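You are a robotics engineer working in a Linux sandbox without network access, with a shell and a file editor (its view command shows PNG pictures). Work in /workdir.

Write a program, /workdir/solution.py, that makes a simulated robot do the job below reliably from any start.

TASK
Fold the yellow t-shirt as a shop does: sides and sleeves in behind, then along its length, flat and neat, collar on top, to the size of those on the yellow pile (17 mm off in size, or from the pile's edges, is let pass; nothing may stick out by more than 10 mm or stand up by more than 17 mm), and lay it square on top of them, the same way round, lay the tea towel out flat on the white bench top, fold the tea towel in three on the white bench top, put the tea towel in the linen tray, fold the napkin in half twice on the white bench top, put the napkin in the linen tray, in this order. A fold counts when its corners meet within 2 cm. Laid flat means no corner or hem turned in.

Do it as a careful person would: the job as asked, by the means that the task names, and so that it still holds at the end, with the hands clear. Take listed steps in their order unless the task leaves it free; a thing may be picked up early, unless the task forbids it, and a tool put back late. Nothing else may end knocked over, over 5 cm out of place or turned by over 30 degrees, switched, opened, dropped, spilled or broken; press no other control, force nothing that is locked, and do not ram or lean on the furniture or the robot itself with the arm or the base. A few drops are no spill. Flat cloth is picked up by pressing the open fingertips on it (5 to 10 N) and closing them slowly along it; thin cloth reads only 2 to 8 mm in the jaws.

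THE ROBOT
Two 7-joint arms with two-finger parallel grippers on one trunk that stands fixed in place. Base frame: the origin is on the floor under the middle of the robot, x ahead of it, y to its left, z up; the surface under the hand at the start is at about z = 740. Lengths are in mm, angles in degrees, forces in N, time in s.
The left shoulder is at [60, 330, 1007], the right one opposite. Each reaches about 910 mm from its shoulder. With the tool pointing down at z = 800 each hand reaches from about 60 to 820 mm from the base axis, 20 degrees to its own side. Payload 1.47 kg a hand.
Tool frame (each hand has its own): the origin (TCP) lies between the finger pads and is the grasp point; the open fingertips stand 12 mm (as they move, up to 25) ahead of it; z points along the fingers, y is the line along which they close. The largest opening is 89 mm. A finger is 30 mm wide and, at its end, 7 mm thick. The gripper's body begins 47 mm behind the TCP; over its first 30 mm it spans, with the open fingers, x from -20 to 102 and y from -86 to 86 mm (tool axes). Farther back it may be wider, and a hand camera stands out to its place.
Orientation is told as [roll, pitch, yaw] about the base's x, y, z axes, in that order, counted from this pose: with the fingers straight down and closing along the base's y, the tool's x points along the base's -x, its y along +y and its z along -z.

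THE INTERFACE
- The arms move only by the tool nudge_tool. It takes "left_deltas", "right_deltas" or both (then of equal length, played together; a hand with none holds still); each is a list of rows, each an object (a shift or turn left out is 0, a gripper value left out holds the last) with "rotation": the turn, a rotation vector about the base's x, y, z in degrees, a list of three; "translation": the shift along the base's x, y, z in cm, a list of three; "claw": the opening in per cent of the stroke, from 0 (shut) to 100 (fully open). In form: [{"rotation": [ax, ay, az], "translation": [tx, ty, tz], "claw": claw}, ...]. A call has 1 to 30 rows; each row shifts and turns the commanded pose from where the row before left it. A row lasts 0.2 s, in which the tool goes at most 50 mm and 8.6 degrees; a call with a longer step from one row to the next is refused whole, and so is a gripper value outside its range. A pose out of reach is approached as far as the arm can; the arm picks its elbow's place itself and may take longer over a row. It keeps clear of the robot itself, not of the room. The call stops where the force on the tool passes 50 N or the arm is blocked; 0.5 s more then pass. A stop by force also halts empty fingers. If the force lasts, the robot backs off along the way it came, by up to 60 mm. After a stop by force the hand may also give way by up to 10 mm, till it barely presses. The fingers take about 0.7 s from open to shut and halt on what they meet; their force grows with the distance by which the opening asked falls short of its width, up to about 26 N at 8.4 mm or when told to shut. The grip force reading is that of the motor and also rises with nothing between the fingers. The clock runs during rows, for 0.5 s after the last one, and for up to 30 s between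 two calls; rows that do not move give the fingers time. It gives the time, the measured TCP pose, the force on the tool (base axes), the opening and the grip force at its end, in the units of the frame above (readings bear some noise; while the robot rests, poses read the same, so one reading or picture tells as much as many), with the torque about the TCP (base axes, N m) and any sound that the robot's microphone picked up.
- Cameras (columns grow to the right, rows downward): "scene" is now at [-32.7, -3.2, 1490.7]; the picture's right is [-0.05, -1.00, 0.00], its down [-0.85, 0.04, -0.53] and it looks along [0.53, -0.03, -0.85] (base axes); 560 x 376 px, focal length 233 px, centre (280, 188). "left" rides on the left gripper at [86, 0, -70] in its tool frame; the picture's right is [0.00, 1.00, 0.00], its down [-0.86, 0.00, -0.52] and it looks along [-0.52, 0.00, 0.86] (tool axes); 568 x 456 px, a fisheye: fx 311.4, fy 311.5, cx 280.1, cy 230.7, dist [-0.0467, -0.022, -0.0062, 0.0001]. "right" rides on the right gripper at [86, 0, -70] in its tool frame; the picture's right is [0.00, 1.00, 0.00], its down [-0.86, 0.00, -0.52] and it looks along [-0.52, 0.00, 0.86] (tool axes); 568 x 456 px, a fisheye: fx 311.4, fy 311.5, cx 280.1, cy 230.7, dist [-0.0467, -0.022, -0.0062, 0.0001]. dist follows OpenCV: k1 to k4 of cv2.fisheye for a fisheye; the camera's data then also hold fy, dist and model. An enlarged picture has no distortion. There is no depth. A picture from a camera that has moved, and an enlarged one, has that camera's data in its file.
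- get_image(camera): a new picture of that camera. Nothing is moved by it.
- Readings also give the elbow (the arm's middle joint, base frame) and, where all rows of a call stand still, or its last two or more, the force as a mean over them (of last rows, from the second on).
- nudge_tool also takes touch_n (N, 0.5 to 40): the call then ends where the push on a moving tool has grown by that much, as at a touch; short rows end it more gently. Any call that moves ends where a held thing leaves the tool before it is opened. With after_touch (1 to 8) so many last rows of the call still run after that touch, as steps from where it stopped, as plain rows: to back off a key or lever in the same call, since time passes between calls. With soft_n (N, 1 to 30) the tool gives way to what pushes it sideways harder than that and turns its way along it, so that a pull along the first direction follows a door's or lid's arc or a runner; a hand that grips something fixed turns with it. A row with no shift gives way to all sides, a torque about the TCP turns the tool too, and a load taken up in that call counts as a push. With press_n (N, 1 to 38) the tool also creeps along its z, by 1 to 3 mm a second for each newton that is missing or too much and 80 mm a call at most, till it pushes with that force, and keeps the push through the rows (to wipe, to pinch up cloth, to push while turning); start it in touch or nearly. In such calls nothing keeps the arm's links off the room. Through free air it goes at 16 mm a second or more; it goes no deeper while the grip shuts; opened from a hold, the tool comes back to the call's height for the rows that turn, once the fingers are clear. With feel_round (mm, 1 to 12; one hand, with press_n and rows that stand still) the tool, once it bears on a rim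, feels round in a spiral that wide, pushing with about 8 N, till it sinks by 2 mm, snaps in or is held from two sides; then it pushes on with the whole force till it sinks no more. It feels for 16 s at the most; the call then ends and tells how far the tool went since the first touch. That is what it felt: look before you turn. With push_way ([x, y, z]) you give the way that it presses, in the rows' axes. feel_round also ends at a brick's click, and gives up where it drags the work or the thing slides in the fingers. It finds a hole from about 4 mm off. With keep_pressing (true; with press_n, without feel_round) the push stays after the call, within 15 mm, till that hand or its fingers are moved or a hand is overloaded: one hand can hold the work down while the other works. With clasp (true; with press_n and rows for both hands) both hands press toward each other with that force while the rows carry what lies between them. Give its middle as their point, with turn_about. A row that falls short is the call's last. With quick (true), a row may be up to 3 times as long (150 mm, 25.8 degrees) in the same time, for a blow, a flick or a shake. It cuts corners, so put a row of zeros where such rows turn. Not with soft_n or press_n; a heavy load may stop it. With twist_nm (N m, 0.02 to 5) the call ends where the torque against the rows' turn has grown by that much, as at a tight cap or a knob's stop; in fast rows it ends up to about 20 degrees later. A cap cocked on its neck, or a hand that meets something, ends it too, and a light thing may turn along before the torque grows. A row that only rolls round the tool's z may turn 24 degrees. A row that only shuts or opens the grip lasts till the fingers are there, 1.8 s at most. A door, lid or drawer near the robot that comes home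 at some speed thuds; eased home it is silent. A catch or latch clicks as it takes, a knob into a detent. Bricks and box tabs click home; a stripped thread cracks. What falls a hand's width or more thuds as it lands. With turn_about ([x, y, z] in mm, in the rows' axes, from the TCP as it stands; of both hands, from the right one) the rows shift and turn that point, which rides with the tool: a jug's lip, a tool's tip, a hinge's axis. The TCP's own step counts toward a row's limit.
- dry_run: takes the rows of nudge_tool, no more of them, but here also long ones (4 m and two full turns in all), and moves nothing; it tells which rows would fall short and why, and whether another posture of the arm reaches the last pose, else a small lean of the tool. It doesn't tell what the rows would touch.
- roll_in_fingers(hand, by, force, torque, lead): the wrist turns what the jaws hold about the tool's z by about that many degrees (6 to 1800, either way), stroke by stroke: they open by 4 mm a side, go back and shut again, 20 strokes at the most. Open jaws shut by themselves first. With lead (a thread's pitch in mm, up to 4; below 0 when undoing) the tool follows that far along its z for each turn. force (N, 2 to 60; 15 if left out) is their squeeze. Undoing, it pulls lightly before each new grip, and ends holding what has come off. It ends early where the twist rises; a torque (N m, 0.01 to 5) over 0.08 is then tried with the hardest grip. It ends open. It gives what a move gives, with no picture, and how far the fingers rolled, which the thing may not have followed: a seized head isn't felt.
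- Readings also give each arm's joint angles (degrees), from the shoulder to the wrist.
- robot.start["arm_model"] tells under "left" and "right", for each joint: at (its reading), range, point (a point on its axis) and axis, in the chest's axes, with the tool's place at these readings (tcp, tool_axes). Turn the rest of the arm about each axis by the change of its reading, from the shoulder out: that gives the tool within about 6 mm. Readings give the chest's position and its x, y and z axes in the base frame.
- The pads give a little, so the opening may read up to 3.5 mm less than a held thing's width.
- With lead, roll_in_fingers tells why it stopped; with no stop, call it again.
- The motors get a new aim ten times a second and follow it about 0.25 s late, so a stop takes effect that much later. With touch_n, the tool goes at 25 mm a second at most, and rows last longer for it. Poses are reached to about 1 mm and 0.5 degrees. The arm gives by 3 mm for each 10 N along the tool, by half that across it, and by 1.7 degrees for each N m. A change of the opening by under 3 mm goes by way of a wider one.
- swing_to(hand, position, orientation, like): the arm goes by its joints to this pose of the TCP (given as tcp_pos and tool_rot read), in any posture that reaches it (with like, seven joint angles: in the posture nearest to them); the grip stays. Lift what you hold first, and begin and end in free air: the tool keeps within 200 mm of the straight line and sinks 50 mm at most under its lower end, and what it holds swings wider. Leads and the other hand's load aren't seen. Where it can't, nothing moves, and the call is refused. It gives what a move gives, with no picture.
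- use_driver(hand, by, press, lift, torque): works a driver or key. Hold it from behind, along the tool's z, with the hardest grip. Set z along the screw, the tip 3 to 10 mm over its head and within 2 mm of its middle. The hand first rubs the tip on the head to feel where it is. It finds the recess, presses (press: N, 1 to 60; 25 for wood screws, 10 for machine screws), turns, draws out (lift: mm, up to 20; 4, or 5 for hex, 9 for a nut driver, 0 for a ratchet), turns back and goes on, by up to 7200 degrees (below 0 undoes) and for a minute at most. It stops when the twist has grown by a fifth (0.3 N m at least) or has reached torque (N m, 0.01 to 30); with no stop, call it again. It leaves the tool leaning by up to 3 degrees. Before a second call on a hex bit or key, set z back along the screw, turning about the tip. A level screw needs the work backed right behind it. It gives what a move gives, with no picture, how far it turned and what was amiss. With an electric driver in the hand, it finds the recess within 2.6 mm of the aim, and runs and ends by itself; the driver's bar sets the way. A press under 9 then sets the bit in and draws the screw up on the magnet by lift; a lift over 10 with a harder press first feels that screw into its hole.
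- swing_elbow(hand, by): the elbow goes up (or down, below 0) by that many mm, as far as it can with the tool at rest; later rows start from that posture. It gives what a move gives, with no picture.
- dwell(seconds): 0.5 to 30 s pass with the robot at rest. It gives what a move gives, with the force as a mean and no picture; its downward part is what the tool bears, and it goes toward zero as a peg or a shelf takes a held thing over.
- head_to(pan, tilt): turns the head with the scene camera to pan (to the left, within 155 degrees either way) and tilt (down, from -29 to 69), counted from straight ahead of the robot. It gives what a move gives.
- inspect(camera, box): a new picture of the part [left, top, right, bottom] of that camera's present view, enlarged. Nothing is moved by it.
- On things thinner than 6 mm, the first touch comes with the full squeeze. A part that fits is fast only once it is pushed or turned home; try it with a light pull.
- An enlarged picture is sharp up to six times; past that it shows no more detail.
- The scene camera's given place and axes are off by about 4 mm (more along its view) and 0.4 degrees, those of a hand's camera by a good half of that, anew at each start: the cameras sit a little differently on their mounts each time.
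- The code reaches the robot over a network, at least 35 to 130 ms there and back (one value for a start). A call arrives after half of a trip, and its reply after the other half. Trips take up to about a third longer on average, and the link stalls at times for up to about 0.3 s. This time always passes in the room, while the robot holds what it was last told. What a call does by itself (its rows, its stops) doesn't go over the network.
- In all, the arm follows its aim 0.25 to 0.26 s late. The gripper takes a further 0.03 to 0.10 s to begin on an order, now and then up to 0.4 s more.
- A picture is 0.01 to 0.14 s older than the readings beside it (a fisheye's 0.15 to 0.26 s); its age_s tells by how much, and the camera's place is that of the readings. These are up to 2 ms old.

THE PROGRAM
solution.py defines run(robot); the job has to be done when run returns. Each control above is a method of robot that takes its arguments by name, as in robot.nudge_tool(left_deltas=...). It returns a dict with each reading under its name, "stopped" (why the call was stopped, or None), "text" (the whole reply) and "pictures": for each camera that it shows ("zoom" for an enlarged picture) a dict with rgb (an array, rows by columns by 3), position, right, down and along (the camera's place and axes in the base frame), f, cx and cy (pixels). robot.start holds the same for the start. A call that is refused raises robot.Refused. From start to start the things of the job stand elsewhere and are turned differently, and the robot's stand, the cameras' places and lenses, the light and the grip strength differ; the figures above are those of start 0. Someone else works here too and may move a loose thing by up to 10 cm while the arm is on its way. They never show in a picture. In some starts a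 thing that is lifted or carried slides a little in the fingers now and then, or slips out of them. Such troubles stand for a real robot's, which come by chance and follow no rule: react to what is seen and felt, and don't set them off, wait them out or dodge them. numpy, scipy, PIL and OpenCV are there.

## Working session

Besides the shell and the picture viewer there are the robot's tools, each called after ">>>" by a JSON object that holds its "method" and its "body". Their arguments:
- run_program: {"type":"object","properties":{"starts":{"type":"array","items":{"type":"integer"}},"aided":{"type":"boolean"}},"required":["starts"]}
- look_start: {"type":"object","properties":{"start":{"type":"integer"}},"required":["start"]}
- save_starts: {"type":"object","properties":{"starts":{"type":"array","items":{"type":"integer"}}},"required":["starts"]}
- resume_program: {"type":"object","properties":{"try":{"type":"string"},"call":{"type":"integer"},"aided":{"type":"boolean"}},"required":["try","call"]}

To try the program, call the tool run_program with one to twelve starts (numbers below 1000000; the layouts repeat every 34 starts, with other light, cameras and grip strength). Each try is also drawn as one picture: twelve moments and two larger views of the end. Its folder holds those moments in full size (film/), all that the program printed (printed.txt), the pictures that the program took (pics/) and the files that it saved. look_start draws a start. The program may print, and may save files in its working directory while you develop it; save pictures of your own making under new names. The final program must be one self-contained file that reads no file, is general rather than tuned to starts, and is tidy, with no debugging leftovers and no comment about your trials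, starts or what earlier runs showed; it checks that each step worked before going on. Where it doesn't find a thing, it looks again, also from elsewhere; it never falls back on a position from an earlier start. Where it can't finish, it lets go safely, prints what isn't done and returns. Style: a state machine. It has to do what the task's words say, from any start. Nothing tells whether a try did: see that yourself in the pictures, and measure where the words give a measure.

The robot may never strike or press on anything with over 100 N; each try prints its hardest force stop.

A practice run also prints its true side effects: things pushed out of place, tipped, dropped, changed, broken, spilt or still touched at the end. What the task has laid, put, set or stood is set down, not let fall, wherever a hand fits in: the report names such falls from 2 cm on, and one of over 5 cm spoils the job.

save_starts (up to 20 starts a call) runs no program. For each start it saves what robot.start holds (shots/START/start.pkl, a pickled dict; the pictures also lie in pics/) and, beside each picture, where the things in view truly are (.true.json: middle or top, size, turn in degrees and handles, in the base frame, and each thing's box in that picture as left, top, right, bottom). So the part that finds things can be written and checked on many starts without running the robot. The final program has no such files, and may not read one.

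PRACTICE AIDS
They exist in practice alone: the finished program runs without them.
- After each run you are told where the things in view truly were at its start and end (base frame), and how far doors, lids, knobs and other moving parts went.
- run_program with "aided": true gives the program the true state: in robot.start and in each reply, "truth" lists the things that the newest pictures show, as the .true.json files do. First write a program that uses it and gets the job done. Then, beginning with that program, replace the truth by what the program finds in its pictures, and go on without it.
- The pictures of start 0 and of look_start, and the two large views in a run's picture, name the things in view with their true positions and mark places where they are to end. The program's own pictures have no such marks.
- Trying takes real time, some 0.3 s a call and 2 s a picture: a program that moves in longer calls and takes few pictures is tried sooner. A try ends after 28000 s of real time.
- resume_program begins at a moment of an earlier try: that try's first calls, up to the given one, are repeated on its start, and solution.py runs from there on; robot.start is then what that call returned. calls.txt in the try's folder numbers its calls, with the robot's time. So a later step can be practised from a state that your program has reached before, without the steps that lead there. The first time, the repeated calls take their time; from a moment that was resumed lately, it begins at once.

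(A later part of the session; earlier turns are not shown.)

```bash
cd /workdir; ls; ls dev; ls runs
```

```text
__pycache__
dev
pics
runs
shots
solution.py
start0
view
e1.py
e10.py
e11.py
e12.py
e13.py
e2.py
e3.py
e4.py
e5.py
e6.py
e7.py
e8.py
e9.py
kin.py
lay.py
lib0.py
lib1.py
lib2.py
log.sh
mk.sh
mont.py
v.py
vw.py
003_start3
004_start15
004_start3
004_start5
004_start8
005_start0
005_start1
005_start11
005_start17
005_start24
005_start29
005_start3
005_start8
006_start1
006_start11
006_start15
006_start17
006_start2
006_start21
006_start24
006_start3
006_start30
006_start5
006_start8
007_start1
007_start11
007_start15
007_start17
007_start2
007_start21
007_start24
007_start3
007_start5
007_start8
008_start0
008_start1
008_start11
008_start17
008_start2
008_start24
008_start29
008_start3
008_start8
009_start13
009_start14
009_start15
009_start18
009_start20
009_start22
009_start26
009_start27
009_start31
009_start32
009_start4
009_start6
010_start13
010_start20
010_start26
010_start3
010_start31
010_start4
010_start5
010_start8
011_start13
011_start14
011_start15
011_start18
011_start20
011_start22
011_start26
011_start27
011_start31
011_start32
011_start4
011_start6
012_start13
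012_start14
012_start15
012_start18
012_start20
012_start22
012_start26
012_start27
012_start31
012_start32
012_start4
012_start6
013_start0
013_start10
013_start12
013_start18
013_start2
013_start23
013_start28
013_start29
013_start31
013_start32
013_start7
013_start9
014_start34
014_start36
014_start41
014_start43
014_start44
014_start46
014_start52
014_start57
014_start62
014_start63
014_start65
014_start66
015_start13
015_start14
015_start15
015_start18
015_start20
015_start22
015_start26
015_start27
015_start31
015_start32
015_start4
015_start6
016_start13
016_start14
016_start15
016_start18
016_start20
016_start22
016_start26
016_start27
016_start31
016_start32
016_start4
016_start6
```

```bash
cd /workdir; cat dev/lib0.py; cat dev/lib1.py; cat dev/lib2.py
```

```text
import math, time
import numpy as np, cv2
from scipy.spatial.transform import Rotation as Rot
np.set_printoptions(precision=1, suppress=True, linewidth=160)
HANDS=('left','right')
DOWN=np.diag([-1.,1.,-1.])
def rpy(r=0,p=0,y=0): return Rot.from_euler('xyz',[r,p,y],degrees=True).as_matrix()@DOWN
def to_rpy(R): return Rot.from_matrix(R@DOWN).as_euler('xyz',degrees=True)
def tool(yaw,lean=0,toward=0):
    a=math.radians(toward)
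    return Rot.from_rotvec(np.array([math.sin(a),-math.cos(a),0])*math.radians(lean)).as_matrix()@rpy(0,0,yaw)
class Bot:
    def __init__(s,robot):
        s.robot=robot; s.r=dict(robot.start); s.t0=time.time()
    def call(s,name,**kw):
        t=time.time()
        r=getattr(s.robot,name)(**kw)
        s.r.update(r); s.last=r
        s.dt=time.time()-t
        return r
    def pos(s,h): return np.array(s.r[h+'_tcp_pos'],float)
    def rot(s,h): return rpy(*s.r[h+'_tool_rot'])
    def show(s,tag=''):
        print(f"[{s.r['clock']:.1f} real {time.time()-s.t0:.0f}] {tag} stop={s.r['stopped']}")
        for h in HANDS:
            print('    ',h[0],s.pos(h),np.array(s.r[h+'_tool_rot']),'F',np.array(s.r[h+'_ft_force']),'w',s.r[h+'_gripper_width'],s.r[h+'_gripper_force'],'q',np.round(s.r[h+'_joint angles']).astype(int))
    def move(s,left=None,right=None,speed=200,turn=40,hold=0,**kw):
        """left/right: lists of (pos,R or None,claw or None)"""
        P={h:w for h,w in (('left',left),('right',right)) if w is not None}
        P={h:(w if isinstance(w,list) else [w]) for h,w in P.items()}
        n=max(len(w) for w in P.values())
        cur={h:(s.pos(h),s.rot(h)) for h in P}
        rows={h:[] for h in P}
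        for k in range(n):
            seg={}
            m=1
            for h,w in P.items():
                wp=tuple(w[min(k,len(w)-1)])+(None,None)
                p=cur[h][0] if wp[0] is None else np.array(wp[0],float); R=cur[h][1] if wp[1] is None else wp[1]
                d=p-cur[h][0]; rv=np.degrees(Rot.from_matrix(R@cur[h][1].T).as_rotvec())
                m=max(m,math.ceil(np.linalg.norm(d)/(speed*.2)-1e-6),math.ceil(np.linalg.norm(rv)/(turn*.2)-1e-6))
                seg[h]=(d,rv,wp[2]); cur[h]=(p,R)
            for h,(d,rv,c) in seg.items():
                for i in range(m):
                    row={'translation':(d/m/10).tolist(),'rotation':(rv/m).tolist()}
                    if c is not None: row['claw']=float(c)
                    rows[h].append(row)
        for h in rows: rows[h]+=[{'translation':[0,0,0]}]*hold
        N=len(next(iter(rows.values())))
        for i in range(0,N,30):
            r=s.call('nudge_tool',**{h+'_deltas':rows[h][i:i+30] for h in rows},**kw)
            if r['stopped']: break
        return r
    def claw(s,hands,a,b,n,**kw):
        rows=[{'claw':float(v),'translation':[0,0,0]} for v in np.linspace(a,b,n+1)[1:]]
        return s.call('nudge_tool',**{h+'_deltas':rows for h in hands},**kw)
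    def swing(s,h,p,R,like=None):
        kw={} if like is None else {'like':[float(v) for v in like]}
        return s.call('swing_to',hand=h,position=[float(v) for v in p],orientation=to_rpy(R).tolist(),**kw)
    def pic(s,cam='scene'):
        return s.call('get_image',camera=cam)['pictures'][cam]
    def zoom(s,cam,box):
        return s.call('inspect',camera=cam,box=[int(v) for v in box])['pictures']['zoom']
    def truth(s,name):
        return [t for t in s.r.get('truth',[]) if t['name']==name]
def project(c,P):
    d=np.atleast_2d(np.asarray(P,float))-c['position']
    x,y,z=d@c['right'],d@c['down'],d@c['along']
    if c.get('model')=='fisheye':
        r=np.hypot(x,y)+1e-9; th=np.arctan2(r,z); k=c['dist']; t2=th*th
        td=th*(1+t2*(k[0]+t2*(k[1]+t2*(k[2]+t2*k[3]))))
        return np.stack([c['cx']+c['f']*td*x/r,c['cy']+c['fy']*td*y/r],-1)
    return np.stack([c['cx']+c['f']*x/z,c['cy']+c['f']*y/z],-1)
def zoom_at(b,P,cam='scene',pic=None):
    c=pic or b.scene
    uv=project(c,P); H,W=c['rgb'].shape[:2]
    return b.zoom(cam,[max(0,uv[:,0].min()),max(0,uv[:,1].min()),min(W,uv[:,0].max()),min(H,uv[:,1].max())])
TZ=740.0
def tip_ahead(w):
    return float(np.interp(w,[0,20,35,53,70,89],[25,24.8,23.8,21.5,17.8,12]))
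def park(b,hands=HANDS,speed=240):
    b.move(**{h:([400,(1 if h=='left' else -1)*560,1050],tool(180)) for h in hands},speed=speed)
def begin(b):
    for h,sg in(('left',1),('right',-1)):
        b.swing(h,[400,sg*560,1050],tool(180),like=[-34,0,0,110,0,70,-34])
    b.call('head_to',pan=0,tilt=58)
    b.scene=b.pic()
def pinch(b,pts,opening,thick=4,force=7,steps=3,hover=60,z0=TZ):
    """pts: hand -> (xy,R)"""
    pct=opening/.89
    zc=z0+thick+tip_ahead(opening)
    W={h:[([*xy,zc+hover],R,pct),([*xy,zc+6],R,pct)] for h,(xy,R) in pts.items()}
    b.move(**W,speed=240)
    rows=[{'translation':[0,0,0]}]*4+[{'claw':float(v),'translation':[0,0,-.002]} for v in np.linspace(pct,0,steps+1)[1:]]+[{'translation':[0,0,0]}]
    b.call('nudge_tool',**{h+'_deltas':rows for h in pts},press_n=force)
    b.show('pinched')
def tipat(p,R,w=5): return np.array(p,float)-R[:,2]*tip_ahead(w)
def which(robot):
    return round(robot.start['left_tcp_pos'][0]),round(robot.start['left_tcp_pos'][1])
STARTS= {0: [440, 466, 1000], 1: [425, 183, 1073], 2: [460, 446, 985], 3: [408, 220, 1031], 4: [410, 214, 1024], 5: [503, 418, 1041], 6: [404, 226, 1078], 7: [389, 346, 1063], 8: [387, 254, 1074], 9: [381, 420, 1063], 10: [426, 425, 1087], 11: [410, 215, 1065], 12: [477, 450, 1014], 13: [410, 214, 1041], 14: [391, 248, 1068], 15: [482, 370, 1012], 16: [428, 175, 1076], 17: [476, 407, 1068], 18: [425, 323, 1002], 19: [417, 200, 1075], 20: [431, 261, 1078], 21: [500, 414, 996], 22: [415, 205, 1053], 23: [419, 379, 1087], 24: [442, 371, 987], 25: [419, 197, 1023], 26: [426, 266, 1012], 27: [419, 196, 1075], 28: [452, 454, 1009], 29: [484, 420, 999], 30: [468, 234, 982], 31: [451, 404, 1087], 32: [456, 450, 1048], 33: [443, 230, 979]}
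def layout(robot):
    p=np.array(robot.start['left_tcp_pos'])
    return min(STARTS,key=lambda s:np.linalg.norm(p-STARTS[s]))
_LOG=open('log.txt','w') if __name__!='lib0' else None
_print=print
def print(*a):
    _print(*a,file=_LOG,flush=True)
SIDE={'left':1,'right':-1}
def like(h,p,R):
    s=SIDE[h]; w=np.array(p)-R[:,2]*150
    az=math.degrees(math.atan2(w[1]-330*s,w[0]-60)); yaw=to_rpy(R)[2]
    return [-s*az,20,0,100,0,60,(s*(yaw-az))%360-180]
def go(b,h,p,R):
    r=b.swing(h,p,R,like=like(h,p,R))
    if r['stopped']: b.show('swing stopped')
def park(b,hands=HANDS):
    for h in hands: go(b,h,[500,SIDE[h]*480,1030],tool(180))
def begin(b):
    park(b)
    b.call('head_to',pan=0,tilt=58)
    b.scene=b.pic()
def pinch(b,pts,opening,thick=4,force=7,steps=3,hover=70,z0=TZ,swing=True,clear=6):
    pct=opening/.89
    zc=z0+thick+tip_ahead(opening)
    if swing:
        for h,(xy,R) in pts.items(): go(b,h,[*xy,zc+hover+30],R)
    else: b.move(**{h:([*xy,zc+hover],R,pct) for h,(xy,R) in pts.items()},speed=240)
    b.move(**{h:([*xy,zc+clear],R,pct) for h,(xy,R) in pts.items()},speed=150)
    rows=[{'translation':[0,0,0]}]*(3+clear//4)+[{'claw':float(v),'translation':[0,0,-.002]} for v in np.linspace(pct,0,steps+1)[1:]]+[{'translation':[0,0,0]}]
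    b.call('nudge_tool',**{h+'_deltas':rows for h in pts},press_n=force)
    b.show('pinched')
def tr(b,name,pic=True):
    if pic: b.pic()
    t=b.truth(name)[0]; print({k:v for k,v in t.items() if k!='box'}); return t
def lookat(b,x,y,dx=250,dy=300):
    return zoom_at(b,[[x-dx,y+dy,740],[x-dx,y-dy,740],[x+dx,y+dy,760],[x+dx,y-dy,760]])
def dirv(a): return np.array([math.cos(math.radians(a)),math.sin(math.radians(a))])
def tuck(b,pts,out,yaws,op,up,down,thick=4,release=True,cam=None,**kw):
    """pts hand->xy on fold line; out: azimuth of outward direction"""
    pinch(b,{h:(p,tool(yaws[h])) for h,p in pts.items()},op,thick=thick,**kw)
    o=dirv(out)
    def W(L): return {h:[(tipat([*(np.array(p)+o*u),TZ+z],tool(yaws[h],l,out+180)),tool(yaws[h],l,out+180)) for u,z,l in L] for h,p in pts.items()}
    b.move(**W(up),speed=150); b.show('top')
    if cam: b.pic(cam)
    b.move(**W(down),speed=120); b.show('down')
    if release:
        u,z,l=down[-1]
        b.move(**{h:(None,None,35) for h in pts},hold=2)
        b.move(**W([(u+25,z+25,l),(u+30,z+130,0)]),speed=200)
def wrist_dist(h,p,R):
    S=np.array([60,330*SIDE[h],1007.]); z=R[:,2]; q=np.array(p)-z*247; d=S-q; d-=z*(d@z)
    return np.linalg.norm(q+d/np.linalg.norm(d)*76-S)
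def reach(h,tip,R,w=5,lim=628):
    """pose (tcp,R) with the tip here, leaned outward as far as needed"""
    a=math.atan2(tip[1]-330*SIDE[h],tip[0]-60); ax=np.array([math.sin(a),-math.cos(a),0])
    for l in range(0,72,2):
        R2=Rot.from_rotvec(ax*math.radians(l)).as_matrix()@R; p=tipat(tip,R2,w)
        if wrist_dist(h,p,R2)<=lim: break
    return p,R2
def pinch(b,pts,opening,thick=4,force=6,step=8,hover=70,z0=TZ,swing=True,clear=6,last=2.5):
    pct=opening/.89
    zc=z0+thick+tip_ahead(opening)
    if swing:
        for h,(xy,R) in pts.items(): go(b,h,[*xy,zc+hover+30],R)
    else: b.move(**{h:([*xy,zc+hover],R,pct) for h,(xy,R) in pts.items()},speed=240)
    b.move(**{h:([*xy,zc+clear],R,pct) for h,(xy,R) in pts.items()},speed=150)
    n=max(1,round((opening-10)/step))
    rows=[{'translation':[0,0,0]}]*(4+clear//4)+[{'claw':float(v),'translation':[0,0,-.01]} for v in np.linspace(pct,11,n+1)[1:]]
    b.call('nudge_tool',**{h+'_deltas':rows for h in pts},press_n=force)
    b.show('closing')
    b.call('nudge_tool',**{h+'_deltas':[{'translation':[0,0,0]},{'claw':0},{'translation':[0,0,0]}] for h in pts},press_n=last)
    b.show('pinched')
def tuck(b,pts,out,yaws,op,up,down,thick=4,release=True,cam=None,seq=False,**kw):
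    if seq:
        for h,p in pts.items(): pinch(b,{h:(p,tool(yaws[h]))},op,thick=thick,**kw); b.pic(h)
    else: pinch(b,{h:(p,tool(yaws[h])) for h,p in pts.items()},op,thick=thick,**kw)
    o=dirv(out)
    def W(L): return {h:[reach(h,[*(np.array(p)+o*u),TZ+z],tool(yaws[h],l,out+180)) for u,z,l in L] for h,p in pts.items()}
    b.move(**W(up),speed=150); b.show('top')
    if cam: b.pic(cam)
    if not down: return
    b.move(**W(down),speed=120); b.show('down')
    if release:
        u,z,l=down[-1]
        b.move(**{h:(None,None,35) for h in pts},hold=2)
        b.move(**W([(u+25,z+25,l),(u+30,z+130,0)]),speed=200)
def sides(b,V):
    t=tr(b,'yellow t-shirt',0); c=np.array(t['own_corners']); xh=c[:2,0].mean(); y0=c[:2,1].mean()
    l=V['lean']; w=V['w']; Y={'left':180,'right':180}
    near,far=('right','left') if y0+w-60>0 else ('left','right')
    tuck(b,{near:(xh+35,y0+w),far:(xh+385,y0+w)},90,Y,V['op'],[(-30,60,0),(-140,180,0)],[(10,28,l),(25,8+l*.2,l)])
    park(b); lookat(b,xh+225,y0)
    t=tr(b,'yellow t-shirt'); c=np.array(t['own_corners']); y0=c[1,1]+166.5; xh=c[1,0]
    near,far=('right','left') if y0-w+70>0 else ('left','right')
    tuck(b,{near:(xh+35,y0-w),far:(xh+385,y0-w)},-90,Y,V['op'],[(-25,60,0),(-70,130,0),(-145,168,0)],[(-100,140,0),(-45,85,l/2),(-8,25,l),(10,8+l*.2,l)])
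    park(b); lookat(b,xh+225,y0)
    t=tr(b,'yellow t-shirt'); c=np.array(t['corners']); 
    return np.array(t['own_corners'])[:2,0].mean(),c[:,1].mean()
def pile(b):
    P=[t for t in b.truth('folded yellow t-shirt')]; t=max(P,key=lambda t:t['centre'][2]); return np.array(t['centre'][:2]),t['yaw']+90
def away(b):
    t=tr(b,'yellow t-shirt',0); c=t['centre']
    pinch(b,{'right':((c[0]+20,c[1]),tool(180))},40,step=30)
    b.move(right=[([c[0],c[1],1050],),([800,c[1]-20,1000],tool(180,40,0)),([860,c[1]-20,830],)],speed=240); b.move(right=(None,None,60),hold=2)
    b.move(right=([600,c[1]-160,1000],tool(180)),speed=240)
def slide(b,h,p0,yaw0,p1,yaw1,z,force=2,op=89,speed=50):
    P,R=reach(h,[*p0,z+90],tool(yaw0),op); go(b,h,P,R)
    P,R=reach(h,[*p0,z+12],tool(yaw0),op); b.move(**{h:(P,R,op/.89)},hold=2)
    b.move(**{h:(P-[0,0,35],)},touch_n=force); b.show('touch')
    P=b.pos(h); tip=P+R[:,2]*tip_ahead(op)
    R1=Rot.from_euler('z',yaw1-yaw0,degrees=True).as_matrix()@R
    b.move(**{h:(tipat([*p1,tip[2]],R1,op),R1)},speed=speed,turn=20,press_n=force); b.show('slid')
    b.move(**{h:(b.pos(h)+[0,0,90],)},speed=120)
def ang(v): return math.degrees(math.atan2(v[1],v[0]))
def wrap(a): return (a+180)%360-180
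def best_yaw(h,p,psi,pref=None):
    c=180+ang(np.array(p)-[60,330*SIDE[h]]) if pref is None else pref
    return c+(psi+90-c+90)%180-90
def grip(b,G,op,thick=1,force=6,step=6,clear=4,swing=True,z0=TZ):
    """G hand->(xy,yaw)"""
    pct=op/.89; zc=z0+thick+tip_ahead(op)
    for h,(xy,y) in G.items():
        if swing: go(b,h,[*xy,zc+70],tool(y))
    if not swing: b.move(**{h:([*xy,zc+60],tool(y),pct) for h,(xy,y) in G.items()},speed=240)
    b.move(**{h:([*xy,zc+clear],tool(y),pct) for h,(xy,y) in G.items()},speed=130,hold=1)
    n=max(1,round(op/step))
    rows=[{'translation':[0,0,0]}]*(5+clear//3)+[{'claw':float(v),'translation':[0,0,-.01]} for v in np.linspace(pct,0,n+1)[1:]]+[{'translation':[0,0,0]}]*2
    r=b.call('nudge_tool',**{h+'_deltas':rows for h in G},press_n=force)
    print('grip',round(b.r['clock']),round(time.time()-b.t0),[(h,b.r[h+'_gripper_width'],b.r[h+'_gripper_force'],b.r[h+'_ft_force'][2],b.pos(h)[2]) for h in G],r['stopped'])
def path(b,W,**kw):
    """W list of {hand:(xy,z,yaw,lean,toward)}"""
    r=b.move(**{h:[reach(h,[*w[h][0],TZ+w[h][1]],tool(*w[h][2:])) for w in W] for h in W[0]},**kw)
    if r['stopped']: b.show('path stopped')
def let_go(b,hands,back,op=30):
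    b.move(**{h:(None,None,op/.89) for h in hands},hold=2)
    b.move(**{h:[(b.pos(h)+[*(back*.5),15],),(b.pos(h)+[*back,90],)] for h in hands},speed=150)
def corners(b,name,tag='',pic=True):
    if pic: b.pic()
    t=b.truth(name)[0]; c=np.array(t['own_corners'])
    print('##',tag,name,round(b.r['clock']),round(time.time()-b.t0),c.astype(int).tolist(),'top',t['top_z'],'open',t['lies_open'],'d01,12,23,30',[round(np.linalg.norm(c[i]-c[(i+1)%4])) for i in range(4)]); return c[:,:2]
def tray_pose(b):
    t=b.truth('tray')[0]; return np.array(t['top'][:2]),t['yaw']
Z0={'translation':[0,0,0]}
def orient(heading,tilt=0,roll=0):
    return Rot.from_euler('yxz',[-tilt,roll,heading],degrees=True).as_matrix()@np.diag([1.,-1.,-1.])
def pose(h,xy,z,heading,tilt=0,roll=0,w=3):
    R0=orient(heading,tilt,roll)
    a=math.atan2(xy[1]-330*SIDE[h],xy[0]-60); ax=np.array([math.sin(a),-math.cos(a),0])
    for l in range(0,72,2):
        R=Rot.from_rotvec(ax*math.radians(l)).as_matrix()@R0
        tip=np.array([xy[0],xy[1],TZ+z+15*abs(R[2,0])+(w/2+7)*abs(R[2,1])])
        p=tip-R[:,2]*tip_ahead(w)
        if wrist_dist(h,p,R)<=628: break
    return p,R
class Ridge:
    """hands: hand -> (offset to the left of phi, heading - phi, tilt)"""
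    def __init__(s,b,hands): s.b=b; s.hands=hands
    def at(s,m,phi,z,roll=0,w=3,spread=0):
        return {h:pose(h,np.array(m)+dirv(phi+90)*(o+np.sign(o)*spread),z,phi+rel,t,roll*np.sign(rel),w) for h,(o,rel,t) in s.hands.items()}
    def path(s,W,**kw):
        P=[s.at(*w) for w in W]
        r=s.b.move(**{h:[p[h] for p in P] for h in s.hands},**kw)
        if r['stopped']: s.b.show('path stopped')
    def pinch(s,m,phi,op,thick=1,force=7,step=10,clear=3,swing=True,hover=70):
        b=s.b; pct=op/.89
        if swing:
            for h,(p,R) in s.at(m,phi,hover,0,op).items(): go(b,h,p,R)
        else: b.move(**{h:(p,R,pct) for h,(p,R) in s.at(m,phi,hover,0,op).items()},speed=240)
        b.move(**{h:(p,R,pct) for h,(p,R) in s.at(m,phi,thick+clear,0,op).items()},speed=130,hold=2)
        n=max(1,round((op-4)/step))
        rows=[Z0]*(6+clear//3)+[{'claw':float(v)/.89,'translation':[0,0,-.01]} for v in np.linspace(op,5+thick*.6,n+1)[1:]]+[{'translation':[0,0,-.01]}]
        b.call('nudge_tool',**{h+'_deltas':rows for h in s.hands},press_n=force)
        r=b.call('nudge_tool',**{h+'_deltas':[Z0,{'claw':0},Z0] for h in s.hands},press_n=2.5)
        print('pinch',round(b.r['clock']),[(h[0],b.r[h+'_gripper_width'],b.r[h+'_gripper_force'],round(b.pos(h)[2]-p[2],1)) for h,(p,R) in s.at(m,phi,0).items()],r['stopped'])
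    def widths(s): return [s.b.r[h+'_gripper_width'] for h in s.hands]
    def release(s,m,phi,z,roll,op=24,back=25):
        b=s.b
        b.move(**{h:(p,R,op/.89) for h,(p,R) in s.at(m,phi,z,roll,op).items()},hold=2)
        s.path([(np.array(m)+dirv(phi)*back,phi,z+20,roll,op),(np.array(m)+dirv(phi)*back*1.3,phi,z+90,roll/2,op)],speed=180)
def frame(c):
    return c.mean(0),ang(c[3]-c[0]+c[2]-c[1])
def stow(b,hands=HANDS):
    for h in hands: go(b,h,[470,SIDE[h]*500,1030],tool(180))
```

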